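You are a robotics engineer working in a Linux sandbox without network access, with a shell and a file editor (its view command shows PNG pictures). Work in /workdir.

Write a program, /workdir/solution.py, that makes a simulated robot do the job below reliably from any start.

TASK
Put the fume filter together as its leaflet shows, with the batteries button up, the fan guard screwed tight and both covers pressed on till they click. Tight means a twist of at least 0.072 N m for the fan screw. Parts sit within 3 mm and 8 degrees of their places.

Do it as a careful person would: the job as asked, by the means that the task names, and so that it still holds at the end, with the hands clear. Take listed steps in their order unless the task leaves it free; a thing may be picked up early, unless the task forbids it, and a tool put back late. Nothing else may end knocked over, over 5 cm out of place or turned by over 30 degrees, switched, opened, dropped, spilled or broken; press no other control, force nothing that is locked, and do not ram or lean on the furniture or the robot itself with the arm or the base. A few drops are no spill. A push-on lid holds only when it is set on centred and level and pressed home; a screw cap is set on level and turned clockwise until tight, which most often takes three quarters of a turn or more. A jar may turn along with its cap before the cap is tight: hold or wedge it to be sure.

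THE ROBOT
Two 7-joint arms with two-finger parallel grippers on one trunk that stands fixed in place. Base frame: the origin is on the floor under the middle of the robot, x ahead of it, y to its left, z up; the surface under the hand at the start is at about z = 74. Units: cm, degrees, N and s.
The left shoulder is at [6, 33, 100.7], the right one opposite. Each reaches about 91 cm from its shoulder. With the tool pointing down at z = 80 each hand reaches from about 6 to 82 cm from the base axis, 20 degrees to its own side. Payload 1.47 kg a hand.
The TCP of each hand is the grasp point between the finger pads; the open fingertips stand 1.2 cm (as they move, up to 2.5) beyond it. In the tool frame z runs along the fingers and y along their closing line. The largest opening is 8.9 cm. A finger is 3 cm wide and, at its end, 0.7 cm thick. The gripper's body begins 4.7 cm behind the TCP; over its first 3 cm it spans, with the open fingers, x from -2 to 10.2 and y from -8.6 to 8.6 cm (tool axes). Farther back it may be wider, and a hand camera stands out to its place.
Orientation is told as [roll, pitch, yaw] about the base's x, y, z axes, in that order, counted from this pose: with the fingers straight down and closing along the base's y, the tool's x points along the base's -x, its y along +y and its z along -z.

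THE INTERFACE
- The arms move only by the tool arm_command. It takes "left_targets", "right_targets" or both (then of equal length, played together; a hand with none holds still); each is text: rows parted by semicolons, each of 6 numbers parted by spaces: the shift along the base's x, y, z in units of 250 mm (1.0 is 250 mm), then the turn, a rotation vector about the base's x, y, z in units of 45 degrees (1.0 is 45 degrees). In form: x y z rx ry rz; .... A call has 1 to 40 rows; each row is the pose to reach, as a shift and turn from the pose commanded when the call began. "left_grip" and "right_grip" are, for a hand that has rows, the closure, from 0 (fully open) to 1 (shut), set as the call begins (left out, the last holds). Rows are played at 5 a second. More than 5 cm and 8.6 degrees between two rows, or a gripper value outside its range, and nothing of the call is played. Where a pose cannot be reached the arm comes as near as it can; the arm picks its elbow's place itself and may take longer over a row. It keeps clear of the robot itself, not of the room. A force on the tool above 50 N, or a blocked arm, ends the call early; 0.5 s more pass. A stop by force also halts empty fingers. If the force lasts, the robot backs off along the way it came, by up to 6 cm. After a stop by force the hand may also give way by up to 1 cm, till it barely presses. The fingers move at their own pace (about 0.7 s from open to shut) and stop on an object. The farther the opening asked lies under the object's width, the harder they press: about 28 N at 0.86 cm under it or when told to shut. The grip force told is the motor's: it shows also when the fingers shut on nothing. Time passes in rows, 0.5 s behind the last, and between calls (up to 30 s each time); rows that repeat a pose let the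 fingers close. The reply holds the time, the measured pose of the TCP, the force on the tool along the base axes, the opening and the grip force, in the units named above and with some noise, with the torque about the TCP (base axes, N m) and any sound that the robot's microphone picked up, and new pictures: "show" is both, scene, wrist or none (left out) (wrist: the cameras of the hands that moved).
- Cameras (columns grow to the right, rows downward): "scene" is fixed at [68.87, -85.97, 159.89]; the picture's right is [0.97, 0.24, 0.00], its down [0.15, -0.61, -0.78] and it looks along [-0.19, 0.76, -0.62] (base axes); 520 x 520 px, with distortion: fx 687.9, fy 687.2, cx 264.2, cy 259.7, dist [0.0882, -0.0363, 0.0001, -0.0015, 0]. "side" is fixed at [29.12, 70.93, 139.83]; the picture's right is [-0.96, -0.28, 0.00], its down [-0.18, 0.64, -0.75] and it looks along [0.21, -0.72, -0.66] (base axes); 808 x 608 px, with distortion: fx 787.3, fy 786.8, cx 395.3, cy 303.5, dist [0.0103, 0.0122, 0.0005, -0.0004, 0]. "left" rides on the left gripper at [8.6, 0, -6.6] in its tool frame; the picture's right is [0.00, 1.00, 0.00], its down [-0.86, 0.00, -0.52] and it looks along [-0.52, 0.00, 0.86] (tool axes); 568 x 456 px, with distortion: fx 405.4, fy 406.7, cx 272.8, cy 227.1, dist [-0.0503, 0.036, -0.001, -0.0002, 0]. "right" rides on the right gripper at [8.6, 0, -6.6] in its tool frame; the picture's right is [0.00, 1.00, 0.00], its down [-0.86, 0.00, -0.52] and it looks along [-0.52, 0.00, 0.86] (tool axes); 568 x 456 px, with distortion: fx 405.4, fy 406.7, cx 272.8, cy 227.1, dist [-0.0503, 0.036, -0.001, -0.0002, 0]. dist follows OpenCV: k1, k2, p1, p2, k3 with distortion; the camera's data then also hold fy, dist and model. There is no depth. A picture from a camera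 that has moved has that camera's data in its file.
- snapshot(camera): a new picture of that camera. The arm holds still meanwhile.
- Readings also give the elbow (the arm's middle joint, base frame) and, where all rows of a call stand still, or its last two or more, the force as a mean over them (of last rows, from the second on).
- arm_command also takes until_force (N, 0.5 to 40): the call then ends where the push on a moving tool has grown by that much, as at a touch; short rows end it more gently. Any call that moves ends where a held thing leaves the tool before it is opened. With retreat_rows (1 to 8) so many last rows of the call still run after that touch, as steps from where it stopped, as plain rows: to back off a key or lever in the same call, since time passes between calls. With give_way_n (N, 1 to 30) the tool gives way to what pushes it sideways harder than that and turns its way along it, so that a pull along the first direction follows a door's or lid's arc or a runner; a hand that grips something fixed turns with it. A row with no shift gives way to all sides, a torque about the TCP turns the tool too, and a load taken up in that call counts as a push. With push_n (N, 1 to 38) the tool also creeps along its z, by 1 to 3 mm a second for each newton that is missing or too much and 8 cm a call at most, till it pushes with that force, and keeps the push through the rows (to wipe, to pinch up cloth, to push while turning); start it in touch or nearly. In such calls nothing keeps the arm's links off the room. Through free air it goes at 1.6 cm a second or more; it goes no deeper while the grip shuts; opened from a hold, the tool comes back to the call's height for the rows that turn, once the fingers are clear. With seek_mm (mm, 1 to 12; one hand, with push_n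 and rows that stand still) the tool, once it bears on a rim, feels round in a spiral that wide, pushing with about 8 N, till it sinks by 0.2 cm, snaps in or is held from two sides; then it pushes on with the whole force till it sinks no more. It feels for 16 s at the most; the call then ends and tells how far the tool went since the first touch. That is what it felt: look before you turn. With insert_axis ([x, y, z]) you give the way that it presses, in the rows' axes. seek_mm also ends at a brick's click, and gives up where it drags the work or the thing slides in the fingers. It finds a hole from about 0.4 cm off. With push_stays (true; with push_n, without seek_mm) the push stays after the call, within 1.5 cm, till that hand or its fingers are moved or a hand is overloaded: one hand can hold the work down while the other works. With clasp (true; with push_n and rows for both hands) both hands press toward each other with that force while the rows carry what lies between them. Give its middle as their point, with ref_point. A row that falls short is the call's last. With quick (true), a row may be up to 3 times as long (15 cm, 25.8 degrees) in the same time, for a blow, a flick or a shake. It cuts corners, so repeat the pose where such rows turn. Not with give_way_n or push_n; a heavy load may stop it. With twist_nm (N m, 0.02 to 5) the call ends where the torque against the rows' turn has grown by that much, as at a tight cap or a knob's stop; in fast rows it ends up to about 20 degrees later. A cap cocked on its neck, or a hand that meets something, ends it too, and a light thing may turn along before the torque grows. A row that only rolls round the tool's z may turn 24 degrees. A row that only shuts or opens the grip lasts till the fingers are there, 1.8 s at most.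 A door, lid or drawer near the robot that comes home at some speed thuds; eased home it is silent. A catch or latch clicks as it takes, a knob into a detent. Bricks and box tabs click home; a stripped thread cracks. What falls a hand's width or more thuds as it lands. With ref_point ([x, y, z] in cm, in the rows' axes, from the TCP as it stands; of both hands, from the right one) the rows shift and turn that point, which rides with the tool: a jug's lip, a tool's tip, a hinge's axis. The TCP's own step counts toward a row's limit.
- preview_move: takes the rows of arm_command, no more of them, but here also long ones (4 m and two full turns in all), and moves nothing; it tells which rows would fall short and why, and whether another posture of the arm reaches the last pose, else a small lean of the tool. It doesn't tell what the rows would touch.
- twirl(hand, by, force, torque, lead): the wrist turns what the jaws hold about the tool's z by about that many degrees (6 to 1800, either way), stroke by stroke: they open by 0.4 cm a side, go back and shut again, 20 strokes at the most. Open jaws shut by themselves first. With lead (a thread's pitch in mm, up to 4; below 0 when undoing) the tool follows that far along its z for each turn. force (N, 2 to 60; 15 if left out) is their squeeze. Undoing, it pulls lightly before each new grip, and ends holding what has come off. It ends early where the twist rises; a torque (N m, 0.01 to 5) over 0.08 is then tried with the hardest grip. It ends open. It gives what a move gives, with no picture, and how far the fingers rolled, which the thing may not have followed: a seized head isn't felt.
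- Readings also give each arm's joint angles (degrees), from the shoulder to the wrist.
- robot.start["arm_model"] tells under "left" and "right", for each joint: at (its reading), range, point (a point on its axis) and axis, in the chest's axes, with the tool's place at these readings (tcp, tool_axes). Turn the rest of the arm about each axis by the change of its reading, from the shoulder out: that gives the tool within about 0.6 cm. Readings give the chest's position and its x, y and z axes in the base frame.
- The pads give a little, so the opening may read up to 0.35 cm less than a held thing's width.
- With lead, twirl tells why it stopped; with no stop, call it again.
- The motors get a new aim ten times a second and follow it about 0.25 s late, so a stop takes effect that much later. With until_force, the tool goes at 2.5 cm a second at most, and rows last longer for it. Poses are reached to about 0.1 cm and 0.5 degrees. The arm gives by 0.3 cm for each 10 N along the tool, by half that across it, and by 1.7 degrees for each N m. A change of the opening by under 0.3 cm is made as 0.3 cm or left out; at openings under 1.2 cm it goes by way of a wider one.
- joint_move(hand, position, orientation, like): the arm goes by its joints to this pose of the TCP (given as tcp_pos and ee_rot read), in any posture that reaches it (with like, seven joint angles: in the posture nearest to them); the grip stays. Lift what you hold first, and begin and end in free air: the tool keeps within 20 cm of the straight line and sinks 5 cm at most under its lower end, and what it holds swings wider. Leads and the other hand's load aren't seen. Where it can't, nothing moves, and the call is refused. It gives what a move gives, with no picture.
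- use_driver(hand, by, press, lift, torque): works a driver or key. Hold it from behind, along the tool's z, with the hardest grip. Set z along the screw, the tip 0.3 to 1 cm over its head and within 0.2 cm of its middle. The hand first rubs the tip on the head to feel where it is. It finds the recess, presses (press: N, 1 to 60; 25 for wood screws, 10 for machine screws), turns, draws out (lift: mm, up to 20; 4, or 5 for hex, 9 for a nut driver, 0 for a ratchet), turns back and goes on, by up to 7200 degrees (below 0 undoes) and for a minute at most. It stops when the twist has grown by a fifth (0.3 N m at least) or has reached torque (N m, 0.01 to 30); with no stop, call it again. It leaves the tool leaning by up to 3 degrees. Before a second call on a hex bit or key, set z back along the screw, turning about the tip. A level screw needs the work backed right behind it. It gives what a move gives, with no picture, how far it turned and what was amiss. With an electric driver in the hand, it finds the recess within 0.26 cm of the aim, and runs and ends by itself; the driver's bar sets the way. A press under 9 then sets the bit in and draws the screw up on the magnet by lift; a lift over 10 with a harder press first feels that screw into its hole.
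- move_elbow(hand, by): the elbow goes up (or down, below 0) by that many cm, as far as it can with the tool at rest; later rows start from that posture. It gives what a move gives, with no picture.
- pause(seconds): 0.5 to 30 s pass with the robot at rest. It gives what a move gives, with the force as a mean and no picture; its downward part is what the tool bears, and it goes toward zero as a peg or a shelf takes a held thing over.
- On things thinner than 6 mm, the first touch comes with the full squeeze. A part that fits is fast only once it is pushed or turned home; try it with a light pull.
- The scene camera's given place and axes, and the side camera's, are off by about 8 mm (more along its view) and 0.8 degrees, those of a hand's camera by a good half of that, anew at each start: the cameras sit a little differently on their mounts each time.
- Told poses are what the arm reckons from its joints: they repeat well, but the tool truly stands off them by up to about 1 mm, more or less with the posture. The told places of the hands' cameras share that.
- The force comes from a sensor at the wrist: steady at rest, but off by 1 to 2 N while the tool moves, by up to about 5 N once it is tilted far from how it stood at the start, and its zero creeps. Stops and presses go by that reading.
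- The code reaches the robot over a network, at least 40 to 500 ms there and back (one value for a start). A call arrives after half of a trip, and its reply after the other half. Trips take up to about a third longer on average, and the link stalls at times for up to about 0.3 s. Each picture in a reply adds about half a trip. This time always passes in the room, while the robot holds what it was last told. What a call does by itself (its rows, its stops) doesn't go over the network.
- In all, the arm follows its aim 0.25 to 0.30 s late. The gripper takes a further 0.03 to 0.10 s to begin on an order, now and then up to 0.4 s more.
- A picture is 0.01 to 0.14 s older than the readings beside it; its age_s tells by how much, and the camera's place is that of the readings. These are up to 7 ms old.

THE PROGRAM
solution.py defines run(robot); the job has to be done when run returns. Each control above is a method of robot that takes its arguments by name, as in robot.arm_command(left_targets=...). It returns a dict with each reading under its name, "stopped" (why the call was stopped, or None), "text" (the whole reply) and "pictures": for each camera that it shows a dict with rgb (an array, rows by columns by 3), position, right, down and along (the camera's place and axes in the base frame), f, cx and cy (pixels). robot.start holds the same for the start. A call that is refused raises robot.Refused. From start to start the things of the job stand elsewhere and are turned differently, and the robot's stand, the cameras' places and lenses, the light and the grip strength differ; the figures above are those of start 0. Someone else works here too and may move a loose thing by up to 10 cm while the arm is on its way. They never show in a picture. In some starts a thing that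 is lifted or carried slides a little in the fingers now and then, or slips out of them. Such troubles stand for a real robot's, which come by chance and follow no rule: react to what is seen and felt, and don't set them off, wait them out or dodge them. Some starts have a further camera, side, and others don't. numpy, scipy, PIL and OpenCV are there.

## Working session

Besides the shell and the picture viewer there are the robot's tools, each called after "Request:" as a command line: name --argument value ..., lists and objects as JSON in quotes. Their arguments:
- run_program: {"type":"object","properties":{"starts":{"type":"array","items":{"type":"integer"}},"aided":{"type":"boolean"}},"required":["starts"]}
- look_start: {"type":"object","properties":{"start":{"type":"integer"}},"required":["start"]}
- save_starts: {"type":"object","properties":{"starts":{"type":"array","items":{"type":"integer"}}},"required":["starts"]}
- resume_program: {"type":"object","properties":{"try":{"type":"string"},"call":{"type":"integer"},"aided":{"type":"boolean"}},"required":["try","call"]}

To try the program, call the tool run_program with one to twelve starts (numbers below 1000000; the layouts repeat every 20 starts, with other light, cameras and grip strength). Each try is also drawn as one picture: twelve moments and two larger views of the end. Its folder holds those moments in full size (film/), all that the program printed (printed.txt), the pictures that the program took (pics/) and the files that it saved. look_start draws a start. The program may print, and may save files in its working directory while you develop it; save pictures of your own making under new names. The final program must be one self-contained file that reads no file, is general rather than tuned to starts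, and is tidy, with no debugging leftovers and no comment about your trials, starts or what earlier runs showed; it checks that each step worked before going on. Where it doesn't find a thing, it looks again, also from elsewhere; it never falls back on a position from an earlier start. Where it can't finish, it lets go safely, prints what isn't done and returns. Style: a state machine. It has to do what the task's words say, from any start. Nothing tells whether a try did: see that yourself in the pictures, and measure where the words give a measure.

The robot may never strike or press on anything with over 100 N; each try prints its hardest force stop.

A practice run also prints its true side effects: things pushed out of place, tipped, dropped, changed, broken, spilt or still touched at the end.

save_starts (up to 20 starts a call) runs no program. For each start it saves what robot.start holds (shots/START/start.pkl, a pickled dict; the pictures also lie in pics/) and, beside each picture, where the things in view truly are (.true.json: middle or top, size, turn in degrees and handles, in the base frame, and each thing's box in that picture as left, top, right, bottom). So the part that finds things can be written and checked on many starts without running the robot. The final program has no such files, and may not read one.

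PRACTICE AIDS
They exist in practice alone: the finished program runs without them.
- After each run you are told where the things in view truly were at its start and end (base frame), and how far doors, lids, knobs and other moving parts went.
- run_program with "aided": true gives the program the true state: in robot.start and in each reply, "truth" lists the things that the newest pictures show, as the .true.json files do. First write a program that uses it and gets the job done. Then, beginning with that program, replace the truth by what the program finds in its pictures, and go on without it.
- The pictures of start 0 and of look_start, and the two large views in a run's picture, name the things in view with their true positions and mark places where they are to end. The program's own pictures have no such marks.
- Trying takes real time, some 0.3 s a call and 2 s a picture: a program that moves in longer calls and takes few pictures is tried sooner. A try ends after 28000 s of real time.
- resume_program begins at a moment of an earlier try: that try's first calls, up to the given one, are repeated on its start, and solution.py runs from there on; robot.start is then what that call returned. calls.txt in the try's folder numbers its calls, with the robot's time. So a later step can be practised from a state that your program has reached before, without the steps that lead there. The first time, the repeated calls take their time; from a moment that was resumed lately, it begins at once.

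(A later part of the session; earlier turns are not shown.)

```bash
cd /workdir && cat src/g_planning.py
```

```text
# --------------------------------------------------------------------------- planning

TRAVEL_HEIGHT = 6.7  # over the board: clear of any part that stands on it


class Space:
    """The room that one hand has among the things."""

    def __init__(self, world, hand, without=None):
        self.world, self.hand = world, hand
        self.things = world.things(without)
        self.solids = self.things + BENCH_BOXES.at(world.housing) + ARM_BASES

    def room(self, tool, width, load=Boxes(), enough=1.0):
        """The gap that hand, load and arm keep beyond their margins; -inf out of reach."""
        reached = posture(self.hand, tool)
        if reached is None:
            return -math.inf
        width = round(width, 1)
        room = (finger_boxes(width) + load).at(tool).gap(self.things, enough)
        if room > 0:
            room = min(room, hand_boxes(width).at(tool).gap(self.solids, enough + 0.4) - 0.4)
        if room > 0:
            room = min(room, arm_boxes(reached[1], tool).gap(self.things, enough + 1) - 1)
        return room

    def room_along(self, poses, width, load=Boxes()):
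        room = 1.0
        for pose in poses:
            room = min(room, self.room(pose, width, load))
            if room <= 0:
                break
        return room

    def between(self, start, end, step=2.5):
        """Poses on the straight way from start to end, turning as the joints would;
        None where the arm cannot follow them."""
        ends = [posture(self.hand, pose) for pose in (start, end)]
        if None in ends:
            return None
        first, last = ends[0][0], ends[1][0]
        count = math.ceil(max(distance(start, end) / step, 1e-6))
        while True:
            poses = [placed_at(forward(self.hand, first + share * (last - first))[0],
                               start[:3, 3] + share * (end[:3, 3] - start[:3, 3]))
                     for share in np.arange(1, count) / count] + [end]
            if swivel(start, end) < 3 and np.abs(last - first).max() < 150:
                poses = straight(start, end, count)
            swing = max(swivel(a, b) for a, b in zip([start] + poses, poses))
            if swing < 8:
                break
            count = math.ceil(count * swing / 7.5)
        postures = [ends[0]] + [posture(self.hand, pose) for pose in poses]
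        if any(reached is None for reached in postures):
            return None
        return poses if np.abs(np.diff([angles for angles, _ in postures], axis=0)).max() < 30 else None

    def route(self, start, end, width, load=Boxes()):
        """Legs of poses that lead from start to end over the things, or None."""
        if posture(self.hand, end) is None:
            return None
        wanted = 0.7 * max(0.01, min(self.room(pose, width, load) for pose in (start, end)))
        shoulder = np.array([6.0, 33 * SIDE[self.hand], 0.0])
        low = [(finger_boxes(round(width, 1)) + load).at(pose).corners()[..., 2].min()
               for pose in (start, end)]
        for rise, back in sorted(itertools.product((0, 3, 6, 10, 15), (0, 4, 9, 16)), key=sum):
            level = self.world.level(BOARD_TOP + TRAVEL_HEIGHT + rise)
            stops = [raised(pose, max(0.0, level - under)) for pose, under in zip((start, end), low)]
            stops = [shift(*back * unit((shoulder - pose[:3, 3]) * (1, 0.5, 0))) @ pose for pose in stops]
            legs = [self.between(a, b, 4.0) for a, b in zip([start] + stops, stops + [end])
                    if not np.allclose(a, b, atol=1e-3)]
            if None not in legs and all(self.room_along(leg, width, load) >= wanted for leg in legs):
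                return legs
        return None


def straight(start, end, count):
    """So many poses on the shortest way from start to end, the last at end."""
    spin, way = rotation_vector(end @ inverse(start)), end[:3, 3] - start[:3, 3]
    return [placed_at(nudge(np.r_[0, 0, 0, spin * share]) @ start, start[:3, 3] + way * share)
            for share in np.arange(1, count + 1) / count]


def squared(kind, hold):
    """How a part at this pose in the tool ends up once the pads have centred and aligned it."""
    own = np.abs(hold[1, :3]).argmax()
    across = kind.is_round and abs(hold[1, 2]) < 0.75
    old = hold[:3, 2 if kind.is_round else own]
    new = old * (1, 0, 1) if across else Y * np.sign(old[1])
    point = place(hold, HEAD * Z * (kind is SCREW and across))
    return shift(*point * (1, 0, 1)) @ turn(np.cross(old, new) + 1e-12, angle_between(old, new)) @ shift(*-point) @ hold


@dataclass
class Transfer:
    """How one hand takes a part and puts it somewhere."""
    hand: str
    part: Part
    grip: Grip
    pose: np.ndarray  # the part's pose, or a turn of it that looks the same
    take: np.ndarray  # the tool's pose when the fingers shut
    opening: float
    cost: float
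    goal: np.ndarray = None  # where the part is to be let go, in the housing's frame

    @property
    def hold(self):
        return squared(self.part.kind, inverse(self.take) @ self.pose)


class Planner:
    """Finds grips and places for one part."""

    def __init__(self, world, part, tools):
        self.world, self.part, self.kind, self.tools = world, part, part.kind, tools
        self.spaces = {hand: Space(world, hand, part) for hand in HANDS}

    def deepest(self, pose, grip, floor=None):
        """How deep the fingers may go on the part at a pose before they meet the floor under it."""
        tool, width = pose @ grip.tool(0), round(grip.width, 1)
        if tool[2, 2] > -0.3:
            return -math.inf
        tips = (finger_boxes(width) + finger_boxes(min(OPEN, width + 1))).at(tool).corners()[::2].reshape(-1, 3)
        gap = (tips[:, 2] - (floor or self.world.floor(tips, self.part))).min()
        return min(grip.most, (gap - (0.0 if self.kind is SCREW else 0.17)) / -tool[2, 2])

    def hover(self, take, opening):
        """The tool's pose from which the part is looked at first."""
        hover = take @ shift(z=-6.5)
        lowest = finger_boxes(round(opening, 1)).at(hover).corners()[..., 2].min()
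        return raised(hover, max(0.0, self.world.level(BOARD_TOP + TRAVEL_HEIGHT) - lowest))

    def room_to_take(self, hand, take, width, opening):
        space = self.spaces[hand]
        return min(space.room_along([take] + straight(take, self.hover(take, opening), 3), opening),
                   space.room_along([take, raised(take, 3.0)], width))

    def effort(self, hand, pose):
        """A small cost for poses far from where the hand is, or near the end of its reach."""
        angles = posture(hand, pose)[0]
        tight = np.clip(1 - np.minimum(angles - JOINT_RANGE[:, 0], JOINT_RANGE[:, 1] - angles) / 15, 0, 1)
        now = self.tools[hand]
        return 0.6 * tight.sum() + min(distance(pose, now), 10) / 60 + min(swivel(pose, now), 90) / 300

    def taking(self, hand, pose, grip, most):
        """The best way to take the part at a pose with a grip, at most so deep; None if there is none."""
        ways = []
        if self.kind.is_round and abs(pose[2, 2]) < 0.99:
            pose = frame(pose[:3, 2], np.cross(Z, pose[:3, 2]), pose[:3, 3])
        for variant in (pose @ spin for spin in self.kind.turns):
            roll = abs(variant[2] @ grip.pose[:, 1])
            if roll > (0.3 if self.kind.is_round else 0.45):
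                continue
            depth = min(most, self.deepest(variant, grip))
            if depth < grip.least:
                continue
            take = variant @ grip.tool(depth)
            for spare in (1.8, 0.9):
                opening = min(OPEN, grip.width + spare)
                room = self.room_to_take(hand, take, grip.width, opening)
                if room > 0.2:
                    cost = grip.cost + 2.8 - room - spare + most - depth + 3 * roll + self.effort(hand, take)
                    ways.append(Transfer(hand, self.part, grip, variant, take, opening, cost))
                if room > 0.2 or room == -math.inf:
                    break
        return cheapest(ways)

    def putting(self, transfer, goals):
        """The transfer with the best of the goals, or None where the hand has no room at any."""
        space, hold, width, ways = self.spaces[transfer.hand], transfer.hold, transfer.grip.width, []
        for goal in goals:
            put = goal @ inverse(hold)
            room = min(space.room(put, width),
                       space.room_along([put, raised(put, 2.5), raised(put, 5)], min(OPEN, width + 0.7)))
            if room > 0.08:
                ways.append(replace(transfer, goal=inverse(self.world.housing) @ goal,
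                                    cost=transfer.cost + 1 - room + self.effort(transfer.hand, put) / 2))
        return cheapest(ways)

    def transfers(self, pose, goals, grips, floor):
        """Transfers from a pose to one of the goals, over a floor: the best for each grip and hand."""
        for grip in sorted(grips, key=lambda grip: grip.cost):
            most = self.deepest(goals[0], grip, self.world.level(floor))
            for hand in HANDS if most >= grip.least else ():
                transfer = self.taking(hand, pose, grip, most)
                transfer = transfer and self.putting(transfer, goals)
                if transfer:
                    yield transfer

    def fitting(self, seat, pose=None):
        """The best transfer straight to a seat, which is given in the housing's frame; or None."""
        goals = [self.world.housing @ seat @ spin for spin in self.kind.turns if spin[2, 2] > 0]
        return cheapest(self.transfers(self.part.pose if pose is None else pose, goals,
                                       [grip for grip in self.kind.grips if grip.fits], COLLAR + 0.05))

    def driving_attitude(self, hand, head, hold):
        """The tool's attitude for driving a screw: upright if the arm reaches that, else leaning a little."""
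        inward = np.cross(head - (6, 33 * SIDE[hand], 0), Z)
        for lean in range(7):
            attitude = turn(inward, lean) @ facing(hand, 90)
            pose = placed_at(attitude, head - attitude[:3, :3] @ place(hold, DRIVER_TIP * Z))
            if self.spaces[hand].room_along([pose, raised(pose, 3.0)], DRIVER.size[1]) > 0:
                return attitude
        return None

    def driving(self, screws):
        """The best way to take the driver from behind, by a hand that reaches these screws; or None."""
        ways = []
        for hand, grip in itertools.product(HANDS, (grip for grip in DRIVER.grips if grip.tilt < 1)):
            transfer = self.part.pose[2, 2] > 0.98 and self.taking(hand, self.part.pose, grip, grip.most)
            attitudes = [self.driving_attitude(hand, place(screw, -SCREW_TIP * Z), transfer.hold)
                         for screw in screws] if transfer else [None]
            if all(attitude is not None for attitude in attitudes):
                lean = max(angle_between(attitude[:3, 2], -Z) for attitude in attitudes)
                ways.append(replace(transfer, cost=transfer.cost + lean, goal=STAND))
        return cheapest(ways)

    def spots(self, rest):
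        """Free places on the board for the part in a rest, the roomiest near the housing first."""
        things, found, spots = self.spaces["right"].things, [], []
        probe = Boxes.rod(0.5, 0.2, 3.0)
        reach = np.linalg.norm(place(rest, self.kind.hull)[:, :2], axis=1).max()
        for x, y in itertools.product(range(-27, 28, 3), range(-18, 8, 3)):
            spot = self.world.housing @ shift(x, y, BOARD_TOP)
            room = probe.at(spot).gap(things, 9.0) - reach
            if room > 0.6:
                found.append((math.hypot(x, y + 12) / 6 - min(room, 4.5), spot))
        for _, spot in sorted(found, key=lambda entry: entry[0]):
            if all(distance(spot, other) > 5 for other in spots):
                spots.append(spot)
        return spots[:8]

    def prospect(self, seat, pose, handy):
        """What the next transfer would cost from a pose: to the seat from a handy rest, else upright."""
        if handy:
            transfer = self.fitting(seat, pose)
        else:
            transfer = cheapest(self.taking(hand, pose, grip, grip.most) for hand in HANDS
                                for grip in self.kind.grips if abs(grip.tilt - 45) < 1)
        return transfer.cost if transfer else math.inf

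    def placings(self, seat):
        """Groups of poses in which the part would be good to be had: one group for each spot and rest."""
        for rest in (rest for rest in self.kind.rests if rest[2, 2] > -0.5):
            for spot in self.spots(rest):
                poses = [spot @ turn(Z, yaw) @ self.kind.resting(rest) for yaw in range(0, 360, 30)]
                period = 12 if rest[2, 2] < 0.99 else 1 if self.kind.is_round else 6
                costs = [self.prospect(seat, pose, rest is self.kind.rests[0]) for pose in poses[:period]]
                good = [pose for pose, cost in zip(poses, itertools.cycle(costs)) if cost < min(costs) + 0.5]
                if good:
                    yield good

    def staging(self, seat):
        """A transfer to a free place from which the part is better to be had, or None."""
        grips = [grip for grip in self.kind.grips
                 if any(self.taking(hand, self.part.pose, grip, grip.most) for hand in HANDS)]
        for goals in self.placings(seat) if grips else ():
            transfer = cheapest(itertools.islice(self.transfers(self.part.pose, goals, grips, BOARD_TOP), 6))
            if transfer:
                return transfer
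        return None


def cheapest(transfers):
    return min(filter(None, transfers), key=lambda transfer: transfer.cost, default=None)
```

```bash
cd /workdir && cat src/h_arm.py
```

```text
# --------------------------------------------------------------------------- moving

class Arm:
    """One arm: keeps track of the commanded pose and moves by absolute poses."""

    def __init__(self, robot, hand):
        self.robot, self.hand, self.mount = robot, hand, Mount()
        self.reading = robot.start
        self.commanded = self.told
        self.gripped = None  # the opening at which the fingers stopped on a part
        self.sounds = ""

    def read(self, name):
        return self.reading[f"{self.hand}_{name}"]

    @property
    def told(self):
        pose = shift(*self.read("tcp_pos"))
        pose[:3, :3] = Rotation.from_euler("xyz", self.read("ee_rot"), degrees=True).as_matrix()
        return pose @ DOWN

    @property
    def tool(self):
        return self.mount.base @ self.told @ self.mount.tool

    @property
    def aim(self):
        return self.mount.base @ self.commanded @ self.mount.tool

    @property
    def width(self):
        return self.read("grip_width")

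    def as_told(self, pose):
        return inverse(self.mount.base) @ pose @ inverse(self.mount.tool)

    def call(self, control, **arguments):
        self.reading = getattr(self.robot, control)(**arguments)
        self.sounds += str(self.reading.get("heard") or "")
        if self.gripped and self.width < self.gripped - 0.3:
            self.gripped, self.commanded = None, self.told
            raise Trouble("the part has left the fingers")
        return self.reading["stopped"]

    def play(self, poses, opening=None, **options):
        """Plays poses as rows. Returns why the call was stopped, or None."""
        poses = [self.as_told(pose) for pose in poses]
        rows = [np.r_[(pose[:3, 3] - self.commanded[:3, 3]) / 25,
                      rotation_vector(pose @ inverse(self.commanded)) / 45] for pose in poses]
        options[f"{self.hand}_targets"] = ";".join(" ".join(f"{v:.6f}" for v in row) for row in rows)
        if opening is not None:
            options[f"{self.hand}_grip"] = float(np.clip(1 - opening / OPEN, 0, 1))
        stopped = self.call("arm_command", **options)
        strayed = stopped or distance(self.told, poses[-1]) > 1.5 or "push_n" in options
        self.commanded = self.told if strayed else poses[-1]
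        return stopped

    def glide(self, target, step=3.0, rest=0, **options):
        """Goes straight to a pose, step cm a row, and stays there for rest rows."""
        count = math.ceil(max(distance(target, self.aim) / step, swivel(target, self.aim) / 7, 1e-6))
        return self.play(straight(self.aim, target, min(count, 40 - rest)) + [target] * rest, **options)

    def follow(self, legs):
        """Plays the legs of a route, coming to rest at each corner."""
        poses = [pose for leg in legs for pose in leg + leg[-1:]]
        for first in range(0, len(poses), 40):
            stopped = self.play(poses[first:first + 40])
            if stopped:
                return stopped
        return None

    def steer(self, target, steps=3, **options):
        """Goes to a pose in a few calls, each making up for what the one before fell short."""
        for pose in straight(self.tool, target, steps):
            stopped = self.glide(pose @ inverse(self.tool) @ self.aim, 0.5, **options)
            if stopped:
                return stopped
        return None

    def feel(self, target, force, step=0.5):
        """Goes to a pose, or as far as a touch; a second go tells a touch from a jolt."""
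        return self.glide(target, step, until_force=force) and self.glide(target, step, until_force=force)

    def set_opening(self, opening):
        self.gripped = None
        self.play([self.aim], opening)

    def swing(self, target):
        """Goes by the joints to a pose in free air, in the posture that was planned."""
        told = self.as_told(target)
        angles = Rotation.from_matrix((told @ inverse(DOWN))[:3, :3]).as_euler("xyz", degrees=True)
        like = posture(self.hand, target)[0]
        if like[1] < 15:  # the elbow goes outward, clear of the shoulder's dead point
            like[:3] += (-100, 40 - like[1], 100)
        stopped = self.call("joint_move", hand=self.hand, position=told[:3, 3].tolist(),
                            orientation=angles.tolist(), like=like.tolist())
        self.commanded = self.told if stopped else told
        return stopped

    def look(self):
        return View(self.robot.snapshot(camera=self.hand)["pictures"][self.hand], self.width, self.mount)


GLANCES = ((0, 0), (90, 0), (90, 50), (180, 10), (45, 15), (135, 15), (90, 31), (0, 15), (45, -10))


def parked(hand):
    return placed_at(facing(hand, 60), (28, SIDE[hand] * 50, 105))


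class Rig:
    """The two arms at the bench: one works while the other waits aside."""

    def __init__(self, robot, world):
        self.world = world
        self.arms = {hand: Arm(robot, hand) for hand in HANDS}
        self.arm = self.arms["right"]
        self.part = self.hold = None  # the part in the fingers, and its pose in the tool

    @property
    def load(self):
        return self.part.kind.boxes.at(self.hold) if self.part else Boxes()

    @property
    def held(self):
        return self.arm.tool @ self.hold

    def use(self, hand):
        if hand != self.arm.hand:
            self.travel(parked(self.arm.hand))
            self.arm = self.arms[hand]

    def rise(self):
        """Goes straight up until the fingers and their load are over the parts."""
        lowest = (finger_boxes(round(self.arm.width, 1)) + self.load).at(self.arm.tool).corners()[..., 2].min()
        way = self.world.level(BOARD_TOP + TRAVEL_HEIGHT) - lowest
        if way > 0.1:
            self.arm.glide(raised(self.arm.aim, way), 2.0)

    def travel(self, goal):
        """Goes to a pose over the things; if need be, by way of the hand's parking place."""
        arm, space = self.arm, Space(self.world, self.arm.hand, self.part)
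        for detour in (False, True):
            if detour:
                self.rise()
                arm.follow(space.route(arm.aim, parked(arm.hand), arm.width, self.load) or [])
                arm.swing(parked(arm.hand))
            legs = space.route(arm.aim, goal, arm.width, self.load)
            if legs is not None and arm.follow(legs):
                raise Trouble("the arm was stopped on its way")
            if distance(arm.tool, goal) < 0.8 and swivel(arm.tool, goal) < 3:
                return
        raise Trouble("the arm finds no way")

    def outlook(self, hand, yaw, pitch, point, away):
        """A free pose from which the hand's camera sees a point from about so far; or None."""
        space = Space(self.world, hand)
        for more in range(0, 10, 2):
            pose = aimed_at(facing(hand, yaw, pitch), point, away + more)
            lowest = (finger_boxes(OPEN) + hand_boxes(OPEN)).at(pose).corners()[..., 2].min()
            if lowest > self.world.level(BOARD_TOP + TRAVEL_HEIGHT) and space.room(pose, OPEN) > 0.6:
                return pose
        return None

    def views_from(self, hand, poses):
        self.use(hand)
        views = []
        for pose in poses:
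            self.travel(pose)
            views.append(self.arm.look())
        return views

    def views_of(self, point, away=19):
        """Up to four views of a point from different sides, by the hand that is best placed for it."""
        poses = {hand: [self.outlook(hand, yaw, pitch, point, away) for yaw, pitch in GLANCES] for hand in HANDS}
        hand = max(HANDS, key=lambda hand: 2 * sum(pose is not None for pose in poses[hand][:4])
                   + 1.5 * (hand == self.arm.hand) + SIDE[hand] * point[1] / 20)
        return self.views_from(hand, [pose for pose in poses[hand] if pose is not None][:4])

    def grasp(self, transfer):
        """Shuts the fingers on a part and checks that they hold it as planned."""
        arm, kind, width = self.arm, transfer.part.kind, transfer.grip.width
        hold = squared(kind, inverse(arm.tool) @ transfer.pose)
        arm.set_opening(0.0 if kind in (SCREW, DRIVER) else width - 0.9)
        least = width - 0.4 if kind is not SCREW else 0.8 if transfer.grip.fits else 0.35
        if not least < arm.width < width + (0.4 if kind is not SCREW or transfer.grip.fits else 1.5):
            arm.set_opening(transfer.opening)
            raise Trouble("the fingers missed the part")
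        arm.gripped, self.part, self.hold = arm.width, transfer.part, hold

    def check_hold(self, view):
        """Measures how the part sits in the fingers, where it may have slid."""
        kind, guess = self.part.kind, view.tool @ self.hold
        pivot = placed_at(view.tool, place(guess, HEAD * Z * (kind is SCREW)))
        screens, skew = self.world.screens(self.part), 4.0 if kind is SCREW else 0.2
        firm = fit_pose([view], kind.edges, guess, (0.1, 0.03, 0.03, skew, 0.3, skew), NEAR + ((2, 0),), screens, pivot)
        slid = max((fit_pose([view], kind.edges, raised(pivot @ turn(Y, spin) @ inverse(pivot) @ guess, -sag),
                             (0.3, 0.03, 0.3, skew, 5, skew), NEAR + ((2, 0),), screens, pivot)
                    for sag in (0, 0.3, 0.7) for spin in (0, -8, 8)), key=lambda fit: fit.share)
        fit = slid if slid.share > firm.share + 0.12 else firm
        note("hold", kind.name, six(inverse(pivot) @ fit.pose @ inverse(guess) @ pivot), round(firm.share, 2), round(slid.share, 2), fit.count); show(view, kind.edges, fit.pose, "hold")  #DEV
        if fit.share < 0.3:
            raise Trouble("the part is not seen in the fingers")
        self.hold = inverse(view.tool) @ fit.pose

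    def carrying(self, pose, over=0.0):
        """The tool's pose that has the held part so far over a pose."""
        return raised(pose, over) @ inverse(self.hold)

    def lower(self, pose, force):
        """Lowers the held part toward a pose till it bears on something. Returns how far over it that is."""
        self.arm.feel(raised(self.arm.aim, pose[2, 3] - self.held[2, 3] - 0.3), force)
        return self.held[2, 3] - pose[2, 3]

    def release(self):
        self.part.pose = self.held
        self.arm.set_opening(np.clip(self.arm.width + 0.8, 1.8, OPEN))
        self.part = self.hold = None
        self.arm.glide(raised(self.arm.aim, 5), 2.0)
```

```bash
cd /workdir && cat src/i_job.py
```

```text
# --------------------------------------------------------------------------- the job

@dataclass(eq=False)
class Step:
    """A part goes into its seat, which is given in the housing's frame."""
    kind: Kind
    seat: np.ndarray
    entry: float       # how far over its seat the part meets the rim
    fall: float = 0.0  # how far over its seat it is let go
    part: Part = None  # the part, once it is in the seat
    tight: bool = False


def leaflet_steps():
    return ([Step(BATTERY, shift(WELL_X, side * WELL_Y, -0.6), 3.6) for side in (1, -1)]
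            + [Step(kind, shift(x, 0, -0.6), 3.6) for kind, (x, _) in zip((FILTER, CARTRIDGE, CARTRIDGE), SLOTS)]
            + [Step(FAN, shift(FAN_X, 0, 0.7), 0.4), Step(GUARD, shift(FAN_X, 0, 1.28), 0.57)]
            + [Step(SCREW, shift(FAN_X, side * SCREW_Y, 1.3), 1.73, 1.0) for side in (1, -1)]
            + [Step(DRIVER, STAND, 3.0), Step(BLUE_COVER, shift(-2.1, 0, 1.2), 2.0),
               Step(GREEN_COVER, shift(WELL_X, 0, 1.2), 2.0)])


class State(enum.Enum):
    CALIBRATE = enum.auto()
    SURVEY = enum.auto()
    PLAN = enum.auto()
    TAKE = enum.auto()
    DRIVE = enum.auto()
    FIT = enum.auto()
    CHECK = enum.auto()
    SET_DOWN = enum.auto()
    LOCATE = enum.auto()
    RECOVER = enum.auto()
    FINISH = enum.auto()
    END = enum.auto()


FIRST_LOOKS = ((55, -6, 32), (55, -6, 42), (55, -18, 36), (55, 8, 36), (44, 0, 36))
CALIBRATION_VIEWS = ((90, 31, 28), (0, 0, 20), (90, 0, 18), (90, 31, 19), (180, 15, 20), (270, 0, 18))
SURVEY_ATTITUDES = ((90, 31), (0, 5), (90, 0))
MOST_SETBACKS = 10  # for each step
TIGHTENING = 0.11   # N m


class Job:
    """The state machine: each state is a method that returns the next state."""

    def __init__(self, robot):
        self.robot, self.world = robot, World()
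        self.rig = Rig(robot, self.world)
        self.steps = leaflet_steps()
        self.state = State.CALIBRATE
        self.calibrated = False
        self.surveys = self.setbacks = 0
        self.part = self.transfer = self.then = None

    @property
    def arm(self):
        return self.rig.arm

    @property
    def step(self):
        return next((step for step in self.steps if not step.part), None)

    @property
    def loose_screws(self):
        return [step for step in self.steps if step.kind is SCREW and not step.tight]

    def planner(self, part):
        return Planner(self.world, part, {hand: arm.aim for hand, arm in self.rig.arms.items()})

    def run(self):
        while self.state is not State.END:
            checkpoint(self)  #DEV
            try:
                self.state = getattr(self, self.state.name.lower())()
            except (Trouble, self.robot.Refused) as trouble:
                print(f"{self.state.name.lower()}, {self.step.kind.name if self.step else 'end'}: {trouble}")
                note("TROUBLE", trouble)  #DEV
                self.setbacks += 1
                self.state = (State.END if self.setbacks > MOST_SETBACKS + 2
                              else State.FINISH if self.setbacks > MOST_SETBACKS else State.RECOVER)
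        self.report()

    def report(self):
        undone = [step.kind.name for step in self.steps if not step.part] + ["screw not tight"] * len(self.loose_screws)
        print("Not done: " + ", ".join(undone) if undone else "The fume filter is put together.")

    # ----- finding things

    def calibrate(self):
        """Finds the housing, and from it how the cameras and fingers of both hands sit."""
        world, rig = self.world, self.rig
        for hand in reversed(HANDS):
            rig.arms[hand].set_opening(OPEN)
            rig.arms[hand].swing(parked(hand))
        rig.arm = rig.arms["right"]
        x, y, away = FIRST_LOOKS[self.setbacks % len(FIRST_LOOKS)]
        self.arm.swing(aimed_at(facing("right", 90, 31), np.array([x, y, DECK]), away))
        housing, match = spot_housing(self.arm.look())
        if match < 0.4:
            raise Trouble("the housing is not seen")
        world.housing, world.leaflet = housing, housing @ shift(0, 13.5, TABLE_TOP) @ turn(X, LEAFLET_SLOPE)
        for hand in HANDS:
            mount = rig.arms[hand].mount = Mount()
            poses = [aimed_at(facing(hand, yaw, pitch), world.housing[:3, 3], away + self.setbacks)
                     for yaw, pitch, away in CALIBRATION_VIEWS]
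            poses = [pose for pose in poses if Space(world, hand).room(pose, OPEN) > 0.3]
            housing = calibrate(rig.views_from(hand, poses), world.housing) if poses else None
            if housing is None:
                raise Trouble("the housing is not seen clearly")
            if hand == "right":
                world.housing = housing
            mount.base = world.housing @ inverse(housing)
        self.calibrated, self.setbacks = True, 0
        return State.SURVEY

    def survey(self):
        """Looks over the whole bench, each time from other places, and takes stock of the loose parts."""
        world, rig, views = self.world, self.rig, []
        yaw, pitch = SURVEY_ATTITUDES[self.surveys % len(SURVEY_ATTITUDES)]
        wider = 3 * (self.surveys % 4)
        for hand in sorted(HANDS, key=lambda hand: hand != self.arm.hand):
            spots = [(-SIDE[hand] * x, y, BOARD_TOP) for y, xs in ((4, (2, 16, 30 + wider)), (-13, (30 + wider, 16, 2)))
                     for x in xs]
            poses = [rig.outlook(hand, yaw, pitch, spot, 28) for spot in place(world.housing, spots)]
            views += rig.views_from(hand, [pose for pose in poses if pose is not None])
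        if not self.surveys:
            foot = spot_leaflet(views, world.housing)
            world.leaflet = world.leaflet if foot is None else foot
        self.surveys += 1
        world.parts = [part for part in world.parts if part.fitted]
        for kind in KINDS:
            self.take_stock(kind, views, self.surveys > 1)
        if not world.loose(self.step.kind):
            self.part = None
            raise Trouble("the part is not found")
        return State.PLAN

    def take_stock(self, kind, views, thorough):
        """Finds the parts of a kind in the views; a doubtful find is looked at from close by."""
        world, shunned = self.world, []
        if kind is DRIVER and not any(part.kind is DRIVER for part in world.parts):
            pose, merit = Search(world, kind, views).standing(world.housing @ STAND)
            note("driver", six(inverse(world.housing) @ pose), merit)  #DEV
            world.parts += [Part(kind, pose)] * int(merit > 0.45)
        while sum(part.kind is kind for part in world.parts) < kind.count and len(shunned) < 3:
            found = Search(world, kind, views).best(thorough or bool(shunned), shunned)
            if not found or found[1] < 0.15:
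                return
            note("found", kind.name, six(inverse(world.housing) @ found[0]), round(found[1], 2))  #DEV
            part = Part(kind, found[0])
            world.parts.append(part)
            if not (found[1] > 0.5 and world.stands_plainly(part) or self.inspect(part)):
                world.parts.remove(part)
                shunned.append(found[0])

    def inspect(self, part, away=19):
        """Looks for a part round its last known place, from several sides. Returns whether it is found."""
        for _ in range(3):
            point = part.pose[:3, 3]
            views = self.rig.views_of(point, away)
            search = Search(self.world, part.kind, views, part)
            found = views and search.near(point)
            note("inspect", part.kind.name, found and (six(inverse(self.world.housing) @ found[0]), round(found[1], 2)))  #DEV
            if not found or found[1] < (0.4 if away < 25 else 0.25):
                return False
            part.pose = search.righted(found[0], views)
            for view in views: show(view, part.kind.edges, part.pose, "inspect")  #DEV
            if away < 25 and np.linalg.norm(part.pose[:3, 3] - point) < 5:
                return True
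            away = 19
        return False

    def locate(self):
        """Finds the part in hand again: in its seat, near its last place, or by a new survey."""
        world, part = self.world, self.part
        if part.kind is self.step.kind and distance(part.pose, world.housing @ self.step.seat) < 8:
            if self.is_seated(self.rig.views_of(place(world.housing, self.step.seat[:3, 3]))):
                return self.step_done()
        x, y, _ = part.pose[:3, 3]
        part.pose = placed_at(part.pose, (x, y, world.floor(part.pose[None, :3, 3], part)[0] + 1))
        return State.PLAN if self.inspect(part) or self.inspect(part, 32) else State.SURVEY

    def is_seated(self, views):
        seat = self.world.housing @ self.step.seat
        if self.transfer and self.then is State.FIT:
            seat = raised(self.world.housing @ self.transfer.goal, -self.step.fall)
        pose, merit = Search(self.world, self.part.kind, views, self.part).fitted(
            seat, views, (0.1, 0.1, 0.3, 1.5, 1.5, 1.5))
        note("seated?", six(inverse(seat) @ pose), round(merit, 2))  #DEV
        for view in views: show(view, self.part.kind.edges, pose, "seat")  #DEV
        if merit < 0.4 or distance(pose, seat) > 0.3 or swivel(pose, seat) > 5:
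            return False
        self.part.pose = seat
        return True

    # ----- moving a part

    def plan(self):
        """Picks a transfer: into the seat, else to a better place, else of a neighbour out of the way."""
        step = self.step
        if step is None:
            return State.FINISH
        planners = [self.planner(part) for part in self.world.loose(step.kind)]
        if not planners:
            return State.SURVEY
        self.part, goal = planners[0].part, raised(step.seat, step.fall)
        self.transfer, self.then = None, State.DRIVE
        if step.kind is DRIVER and self.loose_screws:
            self.transfer = planners[0].driving([screw.part.pose for screw in self.loose_screws])
        if not self.transfer:
            self.transfer, self.then = cheapest(planner.fitting(goal) for planner in planners), State.FIT
        if not self.transfer:
            near = [part for part in self.world.parts if not part.fitted and part.kind not in (step.kind, DRIVER)
                    and distance(part.pose, self.part.pose) < 14]
            planners += map(self.planner, sorted(near, key=lambda part: distance(part.pose, self.part.pose)))
            stagings = (planner.staging(self.seat_of(planner.kind)) for planner in planners)
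            self.transfer, self.then = next(filter(None, stagings), None), State.SET_DOWN
        if not self.transfer:
            raise Trouble("there is no way to take the part")
        self.part = self.transfer.part
        t = self.transfer; note("plan", self.part.kind.name, t.hand, self.then.name, "tilt", round(t.grip.tilt), "w", t.grip.width, t.opening, "cost", round(t.cost, 2), six(inverse(self.world.housing) @ t.pose), six(t.goal))  #DEV
        return State.TAKE

    def seat_of(self, kind):
        return next(raised(step.seat, step.fall) for step in self.steps if step.kind is kind and not step.part)

    def sight(self, slack):
        """Looks at the part that is to be taken, and moves the grip along with it."""
        transfer, view = self.transfer, self.arm.look()
        pose, merit = Search(self.world, self.part.kind, [view], self.part).track(transfer.pose, [view])
        note("sight", six(shift(*-transfer.pose[:3, 3]) @ pose @ inverse(transfer.pose) @ shift(*transfer.pose[:3, 3])), round(merit, 2)); show(view, self.part.kind.edges, pose, "sight")  #DEV
        if merit < 0.4 or distance(pose, transfer.pose) > slack:
            raise Trouble("the part is not where it was")
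        transfer.take = pose @ inverse(transfer.pose) @ transfer.take
        transfer.pose = self.part.pose = pose

    def take(self):
        transfer, rig, planner = self.transfer, self.rig, self.planner(self.part)
        rig.use(transfer.hand)
        arm = self.arm
        arm.set_opening(transfer.opening)
        rig.travel(planner.hover(transfer.take, transfer.opening))
        self.sight(1.0)
        if planner.room_to_take(transfer.hand, transfer.take, transfer.grip.width, transfer.opening) < 0.08:
            return State.PLAN
        if arm.feel(raised(transfer.take, 0.5), 4, 1.0):
            raise Trouble("the fingers met something")
        self.sight(0.4)
        if self.part.kind is SCREW:  # it is so low that the fingertips have to touch what it lies on
            arm.steer(raised(transfer.take, 0.3), 2)
            if arm.feel(raised(arm.aim, -0.6), 2, 0.15):
                transfer.pose = raised(transfer.pose, arm.tool[2, 3] - transfer.take[2, 3])
        else:
            arm.steer(transfer.take, 1, until_force=4)
        note("at take", six(inverse(transfer.take) @ arm.tool))  #DEV
        rig.grasp(transfer)
        if self.then is State.DRIVE:
            transfer.goal = inverse(self.world.housing) @ transfer.pose
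        arm.glide(raised(arm.aim, 4.0 if self.part.kind is DRIVER else 3.0), 1.5)
        return self.then

    def set_down(self):
        """Stands the held part on a free place."""
        rig = self.rig
        goal = self.world.housing @ self.transfer.goal
        rig.travel(rig.carrying(goal, 1.5))
        with contextlib.suppress(Trouble):
            rig.check_hold(self.arm.look())
        self.arm.glide(rig.carrying(goal, 0.8), 1.0, until_force=3)
        rig.lower(goal, 2)
        rig.release()
        self.setbacks += 0.5
        rig.rise()
        return State.PLAN if self.inspect(self.part) else State.LOCATE

    def aim_point(self, view):
        """The pose at which the held part is to be let go, as a view from over the seat shows it."""
        world, screens = self.world, self.rig.load.at(view.tool).grown(0.1)
        if self.part.kind is not DRIVER:
            before = world.housing  #DEV
            world.follow(view, self.part, screens)
            note("housing", six(inverse(before) @ world.housing)); show(view, HOUSING_EDGES, world.housing, "housing")  #DEV
        goal = world.housing @ self.transfer.goal
        if self.part.kind is SCREW:
            goal = placed_at(goal, self.screw_hole(view, goal, screens) + (self.step.fall - self.step.entry - SCREW_TIP) * Z)
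        return goal

    def screw_hole(self, view, near, screens):
        """The top of the guard's hole that is nearest to a pose."""
        guard = next(part for part in self.world.parts if part.kind is GUARD)
        fit = fit_pose([view], GUARD.edges, guard.pose, (0.15, 0.15, 0.05, 0.3, 0.3, 1), NEAR + ((2, 0),),
                       self.world.screens(guard) + screens)
        note("guard", six(inverse(guard.pose) @ fit.pose), round(fit.share, 2), fit.count); show(view, GUARD.edges, fit.pose, "guard")  #DEV
        holes = place(fit.pose if fit.share > 0.4 else guard.pose, [(0, side * SCREW_Y, 0.45) for side in (1, -1)])
        return min(holes, key=lambda hole: np.linalg.norm(hole - near[:3, 3]))

    def fit(self):
        """Brings the held part over its seat, aims by sight, lowers it by feel and lets go."""
        rig, arm, step = self.rig, self.arm, self.step
        rim = step.entry - step.fall
        rig.travel(rig.carrying(self.world.housing @ self.transfer.goal, rim + 1.0))
        for _ in range(3):
            view = arm.look()
            rig.check_hold(view)
            goal = self.aim_point(view)
            if Space(self.world, arm.hand, self.part).room(rig.carrying(goal, 0.3), arm.width) < 0:
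                raise Trouble("the part has slid too far in the fingers")
            arm.steer(rig.carrying(goal, rim + 0.25))
            note("aimed", six(shift(*-goal[:3, 3]) @ rig.held @ inverse(goal) @ shift(*goal[:3, 3])))  #DEV
            if self.insert(goal):
                rig.release()
                return State.CHECK
            arm.glide(raised(arm.aim, goal[2, 3] + rim + 1.0 - rig.held[2, 3]), 1.0)
        raise Trouble("the part does not go in")

    def insert(self, goal):
        """Lowers the held part into its seat, feeling round where it is caught. Returns whether it is in."""
        rig, arm, kind = self.rig, self.arm, self.part.kind
        arm.sounds = ""
        over = rig.lower(goal, 3)
        note("lowered", round(over, 2))  #DEV
        if over > 0.25:
            arm.look()  #DEV
            arm.play([arm.aim], push_n=3 if kind is SCREW else 10, seek_mm=2.5)
            note("sought", six(shift(*-goal[:3, 3]) @ rig.held @ inverse(goal) @ shift(*goal[:3, 3])), arm.reading["text"].split("chest axes")[1][70:])  #DEV
            over = rig.lower(goal, 3)
            note("lowered", round(over, 2))  #DEV
        if over < 0.25 and kind in (BLUE_COVER, GREEN_COVER):
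            for push in (25, 38):
                if not arm.sounds:
                    arm.play([arm.aim] * 10, push_n=push)
            self.step.tight = bool(arm.sounds)
        return over < 0.25

    def check(self):
        """Sees whether the part that was let go is in its seat."""
        return self.step_done() if self.is_seated([self.arm.look()]) else self.fail("the part is not in its seat")

    def fail(self, why):
        raise Trouble(why)

    def step_done(self):
        if self.part.kind is DRIVER and self.loose_screws:
            self.setbacks += 1
            return State.PLAN
        self.part.fitted, self.step.part, self.setbacks = True, self.part, 0
        self.part = self.transfer = None
        return State.PLAN

    # ----- screws

    def drive(self):
        """Tightens the screws with the driver in the hand."""
        rig, arm = self.rig, self.arm
        for step in self.loose_screws:
            head = place(step.part.pose, -SCREW_TIP * Z)
            attitude = self.planner(self.part).driving_attitude(arm.hand, head, rig.hold)
            over = lambda height: placed_at(attitude, head + height * Z - attitude[:3, :3] @ place(rig.hold, DRIVER_TIP * Z))
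            rig.travel(over(2.0))
            view = arm.look()
            rig.check_hold(view)
            screens = rig.load.at(view.tool).grown(0.1)
            self.world.follow(view, self.part, screens)
            head = self.screw_hole(view, step.part.pose, screens) + 0.87 * Z
            arm.steer(over(0.6))
            arm.look()  #DEV
            for _ in range(3):
                stopped = arm.call("use_driver", hand=arm.hand, by=3600, press=10, lift=4, torque=TIGHTENING)
                arm.commanded = arm.told
                note(arm.reading["text"].split("chest axes")[1][70:], "tip", place(inverse(self.world.housing) @ rig.held, DRIVER_TIP * Z)); arm.look()  #DEV
                if stopped:
                    break
            arm.glide(raised(arm.aim, 3.0), 1.0)
            arm.look()  #DEV
            step.tight = "twist has grown" in (stopped or "")
        return State.FIT

    # ----- setbacks and the end

    def recover(self):
        """Gets the hand empty and clear, then looks for the part again."""
        rig = self.rig
        if not self.calibrated:
            return State.CALIBRATE
        if rig.part and not self.arm.gripped:
            rig.part.pose, rig.part, rig.hold = rig.held, None, None
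        rig.rise()
        if rig.part:
            self.transfer.take, self.transfer.pose = self.arm.tool, rig.held
            planner = self.planner(rig.part)
            transfer = next(filter(None, (planner.putting(self.transfer, goals)
                                          for goals in planner.placings(self.seat_of(rig.part.kind)))), None)
            if not transfer:
                raise Trouble("there is no place for the part")
            self.transfer, self.then = transfer, State.SET_DOWN
            return State.SET_DOWN
        return State.LOCATE if self.part else State.PLAN

    def finish(self):
        """Lets go of what is still held, where it bears on something, and takes the hand aside."""
        rig = self.rig
        if rig.part and self.arm.gripped:
            self.arm.feel(raised(self.arm.aim, self.world.level(TABLE_TOP) - rig.held[2, 3]), 3, 1.0)
            rig.release()
        rig.part = None
        if self.calibrated:
            rig.rise()
            rig.travel(parked(self.arm.hand))
        return State.END


def run(robot):
    Job(robot).run()
```

```bash
cd /workdir && cat tmp/build.py tmp/dev.py tmp/lg.sh tmp/ov.py tmp/lib.py
```

```text
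"""build.py final | dev [run call] [extra.py]"""
import glob,sys
src=''.join(open(f).read() for f in ['/workdir/src/head.py']+sorted(glob.glob('/workdir/src/[a-z]_*.py')))
args=sys.argv[2:]
if sys.argv[1]=='final':
    src=''.join(l for l in src.splitlines(True) if '#DEV' not in l)
else:
    src+=open('/workdir/tmp/dev.py').read()
    for f in [a for a in args if a.endswith('.py')]: src+=open(f).read()
    args=[a for a in args if not a.endswith('.py')]
    if args: src+=f'RESUME = ({args[0]!r}, {args[1]})\n'
open('/workdir/solution.py','w').write(src.rstrip()+'\n')
compile(src,'solution.py','exec'); print(len(src.splitlines()),'lines')


import pickle, os, time, io
np.set_printoptions(precision=2, suppress=True, linewidth=200)
LOG = None
CALLS = [0]
def note(*words):
    global LOG
    if LOG is None: LOG = open('log.txt', 'a')
    print(*words, file=LOG, flush=True)
def six(pose):
    return np.r_[pose[:3, 3], rotation_vector(pose)].round(2)
class Spy:
    def __init__(self, robot): self.robot, self.start, self.Refused = robot, robot.start, robot.Refused
    def __getattr__(self, control):
        def call(**arguments):
            try: r = getattr(self.robot, control)(**arguments)
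            except self.Refused as e:
                CALLS[0] += 1; note(f'  #{CALLS[0]} REFUSED {control}', str(e)[:200]); raise
            CALLS[0] += 1
            if control == 'snapshot':
                note(f'  #{CALLS[0]} look {arguments["camera"]}'); return r
            hand = arguments.get('hand') or ('left' if 'left_targets' in arguments else 'right')
            opts = {k.replace(hand + '_', ''): (round(float(v), 3) if isinstance(v, float) else v) for k, v in arguments.items() if not k.endswith('targets') and k not in ('position', 'orientation', 'like', 'hand')}
            rows = arguments.get(hand + '_targets', '').count(';') + 1
            extra = {k: v for k, v in r.items() if not k.startswith(('left_', 'right_', 'chest', 'stopped', 'right ', 'left ')) and k not in ('time', 'text', 'pictures', 'truth') and v}
            g = lambda n: r[hand + '_' + n]
            note(f"  #{CALLS[0]} t={r['time']:.1f} {hand[0]} {control[:9]} n={rows} {opts} p={g('tcp_pos')} r={g('ee_rot')} f={g('force')} w={g('grip_width')} j={np.round(g('joint angles')).astype(int).tolist()}", (r['stopped'] or '').split(';')[0][10:], extra or '')
            return r
        return call
_look = Arm.look
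def look(self):
    view = _look(self); view.name = CALLS[0]; return view
Arm.look = look
SHOWN = []
def show(view, edges, pose, label):
    m = find_marks(view, edges, pose, 2, view.fingers())
    with open('shown.pkl', 'ab') as f:
        pickle.dump((view.name, label, view.project(place(pose, m.points)).astype(np.float32), view.project(pose[:3, 3]), view.width, pose), f)
class Saver(pickle.Pickler):
    def persistent_id(self, o):
        if isinstance(o, Spy): return 'robot'
        if isinstance(o, Kind): return 'K' + o.name
        if isinstance(o, State): return 'S' + o.name
        if isinstance(o, type) and o.__name__ in globals() and o.__module__ == Job.__module__: return 'C' + o.__name__
class Loader(pickle.Unpickler):
    robot = None
    def persistent_load(self, p):
        if p == 'robot': return self.robot
        return {'K': lambda n: [k for k in KINDS if k.name == n][0], 'S': lambda n: State[n], 'C': lambda n: globals()[n]}[p[0]](p[1:])
def checkpoint(job):
    note(f'== {job.state.name} @{CALLS[0]} {job.step.kind.name if job.step else ""} setbacks={job.setbacks} cpu={time.process_time():.0f}')
    for arm in job.rig.arms.values(): arm.reading = {k: v for k, v in arm.reading.items() if k not in ('pictures', 'truth')}
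    with open('states.pkl', 'ab') as f:
        b = io.BytesIO(); Saver(b).dump(job); pickle.dump((CALLS[0], job.state.name, b.getvalue()), f)
def load_job(folder, call, robot=None, name=None):
    with open(f'/workdir/runs/{folder}/states.pkl', 'rb') as f:
        while True:
            n, state, blob = pickle.load(f)
            if n == call and name in (None, state): break
    loader = Loader(io.BytesIO(blob)); loader.robot = robot
    return loader.load()
RESUME = None
def run(robot):
    robot = Spy(robot)
    if RESUME:
        job = load_job(*RESUME[:2], robot); CALLS[0] = RESUME[1]
        job.rig.arm.reading = robot.start
    else:
        job = Job(robot)
    try: job.run()
    except Exception:
        import traceback; note(traceback.format_exc()); raise
    note('END', f'cpu={time.process_time():.0f}')
#!/bin/bash
# lg.sh run from to [all]
cut -c1-330 /workdir/runs/$1/log.txt | awk -v a=$2 -v b=$3 '{ if (match($0,/^  #[0-9]+/)) n=substr($0,4,RLENGTH-3)+0; if (n>=a && n<=b) print }' | grep -v "^  #.*look" | sed 's/ arm_comma//; s/the force on the tool changed by as much as was asked/TOUCH/; s/ j=\[[^]]*\]//; s/until_force/uf/; s/ ([a-z]* hand)://; s/np.float64//g; s/array//g; s/  */ /g; s/\[ /[/g' | { [ "$4" ] && cat || grep -v "t=.* n=[0-9]* {} .*[0-9] *$"; }
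"""ov.py run calls(a-b or a,b) [labels] [radius] [scale]: overlay crops"""
import sys,pickle,glob,cv2,numpy as np
def items(run):
    with open(f'/workdir/runs/{run}/shown.pkl','rb') as f:
        while True:
            try: yield pickle.load(f)
            except EOFError: return
def pics(run):
    import re,os
    looks=[int(m.group(1)) for l in open(f'/workdir/runs/{run}/log.txt') for m in [re.match(r'  #(\d+) look',l)] if m]
    files=sorted((f for f in glob.glob(f'/workdir/runs/{run}/pics/*.png') if not os.path.basename(f).startswith('000_')),key=lambda f:int(os.path.basename(f).split('_')[0]))
    return dict(zip(looks,files[-len(looks):]))
def tile(im,pts,c,r,S,text):
    c=np.round(c if c is not None else (284,260)).astype(int); c=np.clip(c,r,np.array(im.shape[1::-1])-r)
    a=cv2.resize(im[c[1]-r:c[1]+r,c[0]-r:c[0]+r],None,fx=S,fy=S,interpolation=cv2.INTER_CUBIC); a=(255*(a/255.)**.75).astype(np.uint8)
    for q in (pts-(c-r)+.5)*S-.5: cv2.circle(a,tuple((q*16).astype(int)),12,(0,0,255),-1,16,4)
    cv2.putText(a,text,(3,14),0,.45,(0,255,255),1,16); return a
def grid(T,out='/workdir/tmp/m.png',W=1300):
    n=max(1,min(len(T),W//T[0].shape[1])); T=T+[np.zeros_like(T[0])]*(-len(T)%n)
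    cv2.imwrite(out,np.vstack([np.hstack(T[i:i+n]) for i in range(0,len(T),n)]))
if __name__=='__main__':
    T=[]; r=int(sys.argv[1]); S=float(sys.argv[2])
    for spec in sys.argv[3:]:
        run,calls,*lab=spec.split(':'); P=pics(run)
        want=set()
        for c in calls.split(','): a,*b=map(int,c.split('-')); want|=set(range(a,(b or [a])[0]+1))
        seen=set()
        for n,label,pts,c,*_ in items(run):
            if n in want and (not lab or label in lab[0].split(',')): T.append(tile(cv2.imread(P[n]),pts,c,r,S,f'{run[9:]} {n} {label}')); seen.add(n)
        if not lab or 'raw' in lab[0]: T+=[tile(cv2.imread(P[n]),np.zeros((0,2)),None,r,S,f'{run[9:]} {n}') for n in sorted(want) if n in P and n not in seen]
    grid(T)
import glob,sys,pickle,json,os
_src=''.join(open(f).read() for f in ['/workdir/src/head.py']+sorted(glob.glob('/workdir/src/[a-z]_*.py')))
_src+=open('/workdir/tmp/dev.py').read()+'\ndef note(*a): VERBOSE[0] and print(*a)\ndef show(*a): pass\nVERBOSE=[False]\n'
open('/workdir/tmp/_all.py','w').write(_src)
from _all import *
from mont import mont
np.set_printoptions(precision=3,suppress=True,linewidth=200)
def tool_of(r,h):
    T=shift(*r[h+'_tcp_pos']); T[:3,:3]=Rotation.from_euler('xyz',r[h+'_ee_rot'],degrees=True).as_matrix()@DOWN[:3,:3]; return T
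def bgr(v): return np.ascontiguousarray(v.rgb[...,::-1]).astype(np.uint8)
def load_views(run,mounts=None,width=OPEN):
    mounts=mounts if mounts is not None else {h:Mount() for h in HANDS}
    out=[]
    for f in sorted(glob.glob(f'/workdir/runs/{run}/pics/*.png'),key=lambda f:(int(os.path.basename(f).split('_')[0]),f)):
        n,h=os.path.basename(f)[:-4].split('_')
        if h not in HANDS or int(n)==0: continue
        p=json.load(open(f[:-4]+'.json')); p['rgb']=cv2.imread(f)[...,::-1]
        v=View(p,width,mounts[h]); v.hand=h; v.name=f'{n}{h[0]}'; out.append(v)
    return out
SHORT={'blue cartridge cover':'blue cover','carbon cartridge':'carbon','fan guard':'guard','fan screw':'screw','filter fan':'fan','fume filter housing':'H','fume filter parts board':'B','green battery':'battery','green battery cover':'green cover','stubby screwdriver':'driver','yellow dust filter':'yellow','fume filter leaflet':'L'}
def truth(start):
    T={}
    for f in glob.glob(f'/workdir/shots/{start%20}/pics/*.true.json'):
        for t in json.load(open(f))['things']:
            if t['name'] in SHORT: T[(t['name'],tuple(t['centre']))]=dict(t,kind=SHORT[t['name']])
    return list(T.values())
def calibrated(run):
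    cal=pickle.load(open('/workdir/tmp/cal2.pkl','rb'))
    return load_views(run,{h:Mount(*cal[run,h][:2]) for h in HANDS}),{h:cal[run,h][2] for h in HANDS}
def draw(v,edges,pose,im=None,S=1,col=(0,0,255),screens=Boxes()):
    im=cv2.resize(bgr(v),None,fx=S,fy=S,interpolation=cv2.INTER_CUBIC) if im is None else im
    m=find_marks(v,edges,pose,2,screens)
    for q in (v.project(place(pose,m.points))+.5)*S-.5: cv2.circle(im,tuple((q*16).astype(int)),12,col,-1,16,4)
    return im
def crop(im,c,r):
    return cv2.getRectSubPix(im,(2*r,2*r),(float(c[0]),float(c[1])))
def gamma(im,g=.7): return (255*(im/255.)**g).astype(np.uint8)
KIND={'driver':DRIVER,'battery':BATTERY,'yellow':FILTER,'carbon':CARTRIDGE,'fan':FAN,'guard':GUARD,'blue cover':BLUE_COVER,'green cover':GREEN_COVER,'screw':SCREW}
def world_of(st,rng=np.random.default_rng(0)):
    T=truth(st); w=World(); H=[t for t in T if t['kind']=='H'][0]['centre']
    w.housing=shift(H[0],H[1],78.5)@turn(Z,-90); w.leaflet=w.housing@shift(0,14.0,TABLE_TOP)@turn(X,62)
    for t in T:
        if t['kind'] in KIND and 'size' in t and t['kind']!='driver':
            k=KIND[t['kind']]; P=shift(*t['centre'])@turn(Z,t['yaw'])
            if k is SCREW: P=shift(*t['centre'][:2],75.25)@turn(Z,rng.uniform(0,360))@turn(Y,83)
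            elif k is BATTERY and t['tilt']>5: P=shift(*t['centre'])@turn(Z,0 if t['tilt']<80 else 180)@turn(Y,t['tilt'])
            elif k is CARTRIDGE and t['tilt']>5: P=P@turn(Y,t['tilt'])
            elif t['tilt']>5:
                c=place(inverse(w.housing),t['centre']); out=w.housing[:3,:3]@(X if abs(c[0])-33>c[1]-11 else Y)
                P=shift(*t['centre'])@turn(np.cross(Z,out),t['tilt'])@turn(Z,t['yaw'])
            w.parts.append(Part(k,P))
    return w

def state(path):
    H,active,housing,leaflet,parts,arms,calls=pickle.load(open('/workdir/runs/'+path,'rb'))
    return H,{h:Mount(c,t) for h,(c,t,_) in arms.items()},parts

def surveyed(st):
    run=os.path.basename(glob.glob(f'/workdir/runs/02[01]_start{st}')[0])
    H,out=pickle.load(open(f'/workdir/runs/{run}/cal.pkl','rb'))
    V=load_views(run,{h:Mount(*out[h][:4]) for h in HANDS})
    w=World(); w.housing=H
    return w,V[7:11]+V[17:21],V[1:7]+V[11:17]
SURVEYED=[s for s in range(20) if s not in (10,11)]
def six(pose): return np.r_[pose[:3, 3], rotation_vector(pose)].round(2)
def closeups(st):
    V,H=calibrated(f'008_start{st}')
    for h in HANDS:
        vs=[v for v in V if v.hand==h]
        deck=place(H[h],[[(x,y,0) for x in range(-8,3) for y in (-3.3,3.3)]])
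        vs[0].mount.white=np.median([v.sample(v.project(deck),v.tint)[0] for v in vs[:10] if v.inside(v.project(deck)).all()],(0,1))
        vs[0].mount.base=H['right']@inverse(H[h])
    w=World(); w.housing=H['right']; w.leaflet=w.housing@shift(0,14.5,TABLE_TOP)@turn(X,62)
    return w,V
```

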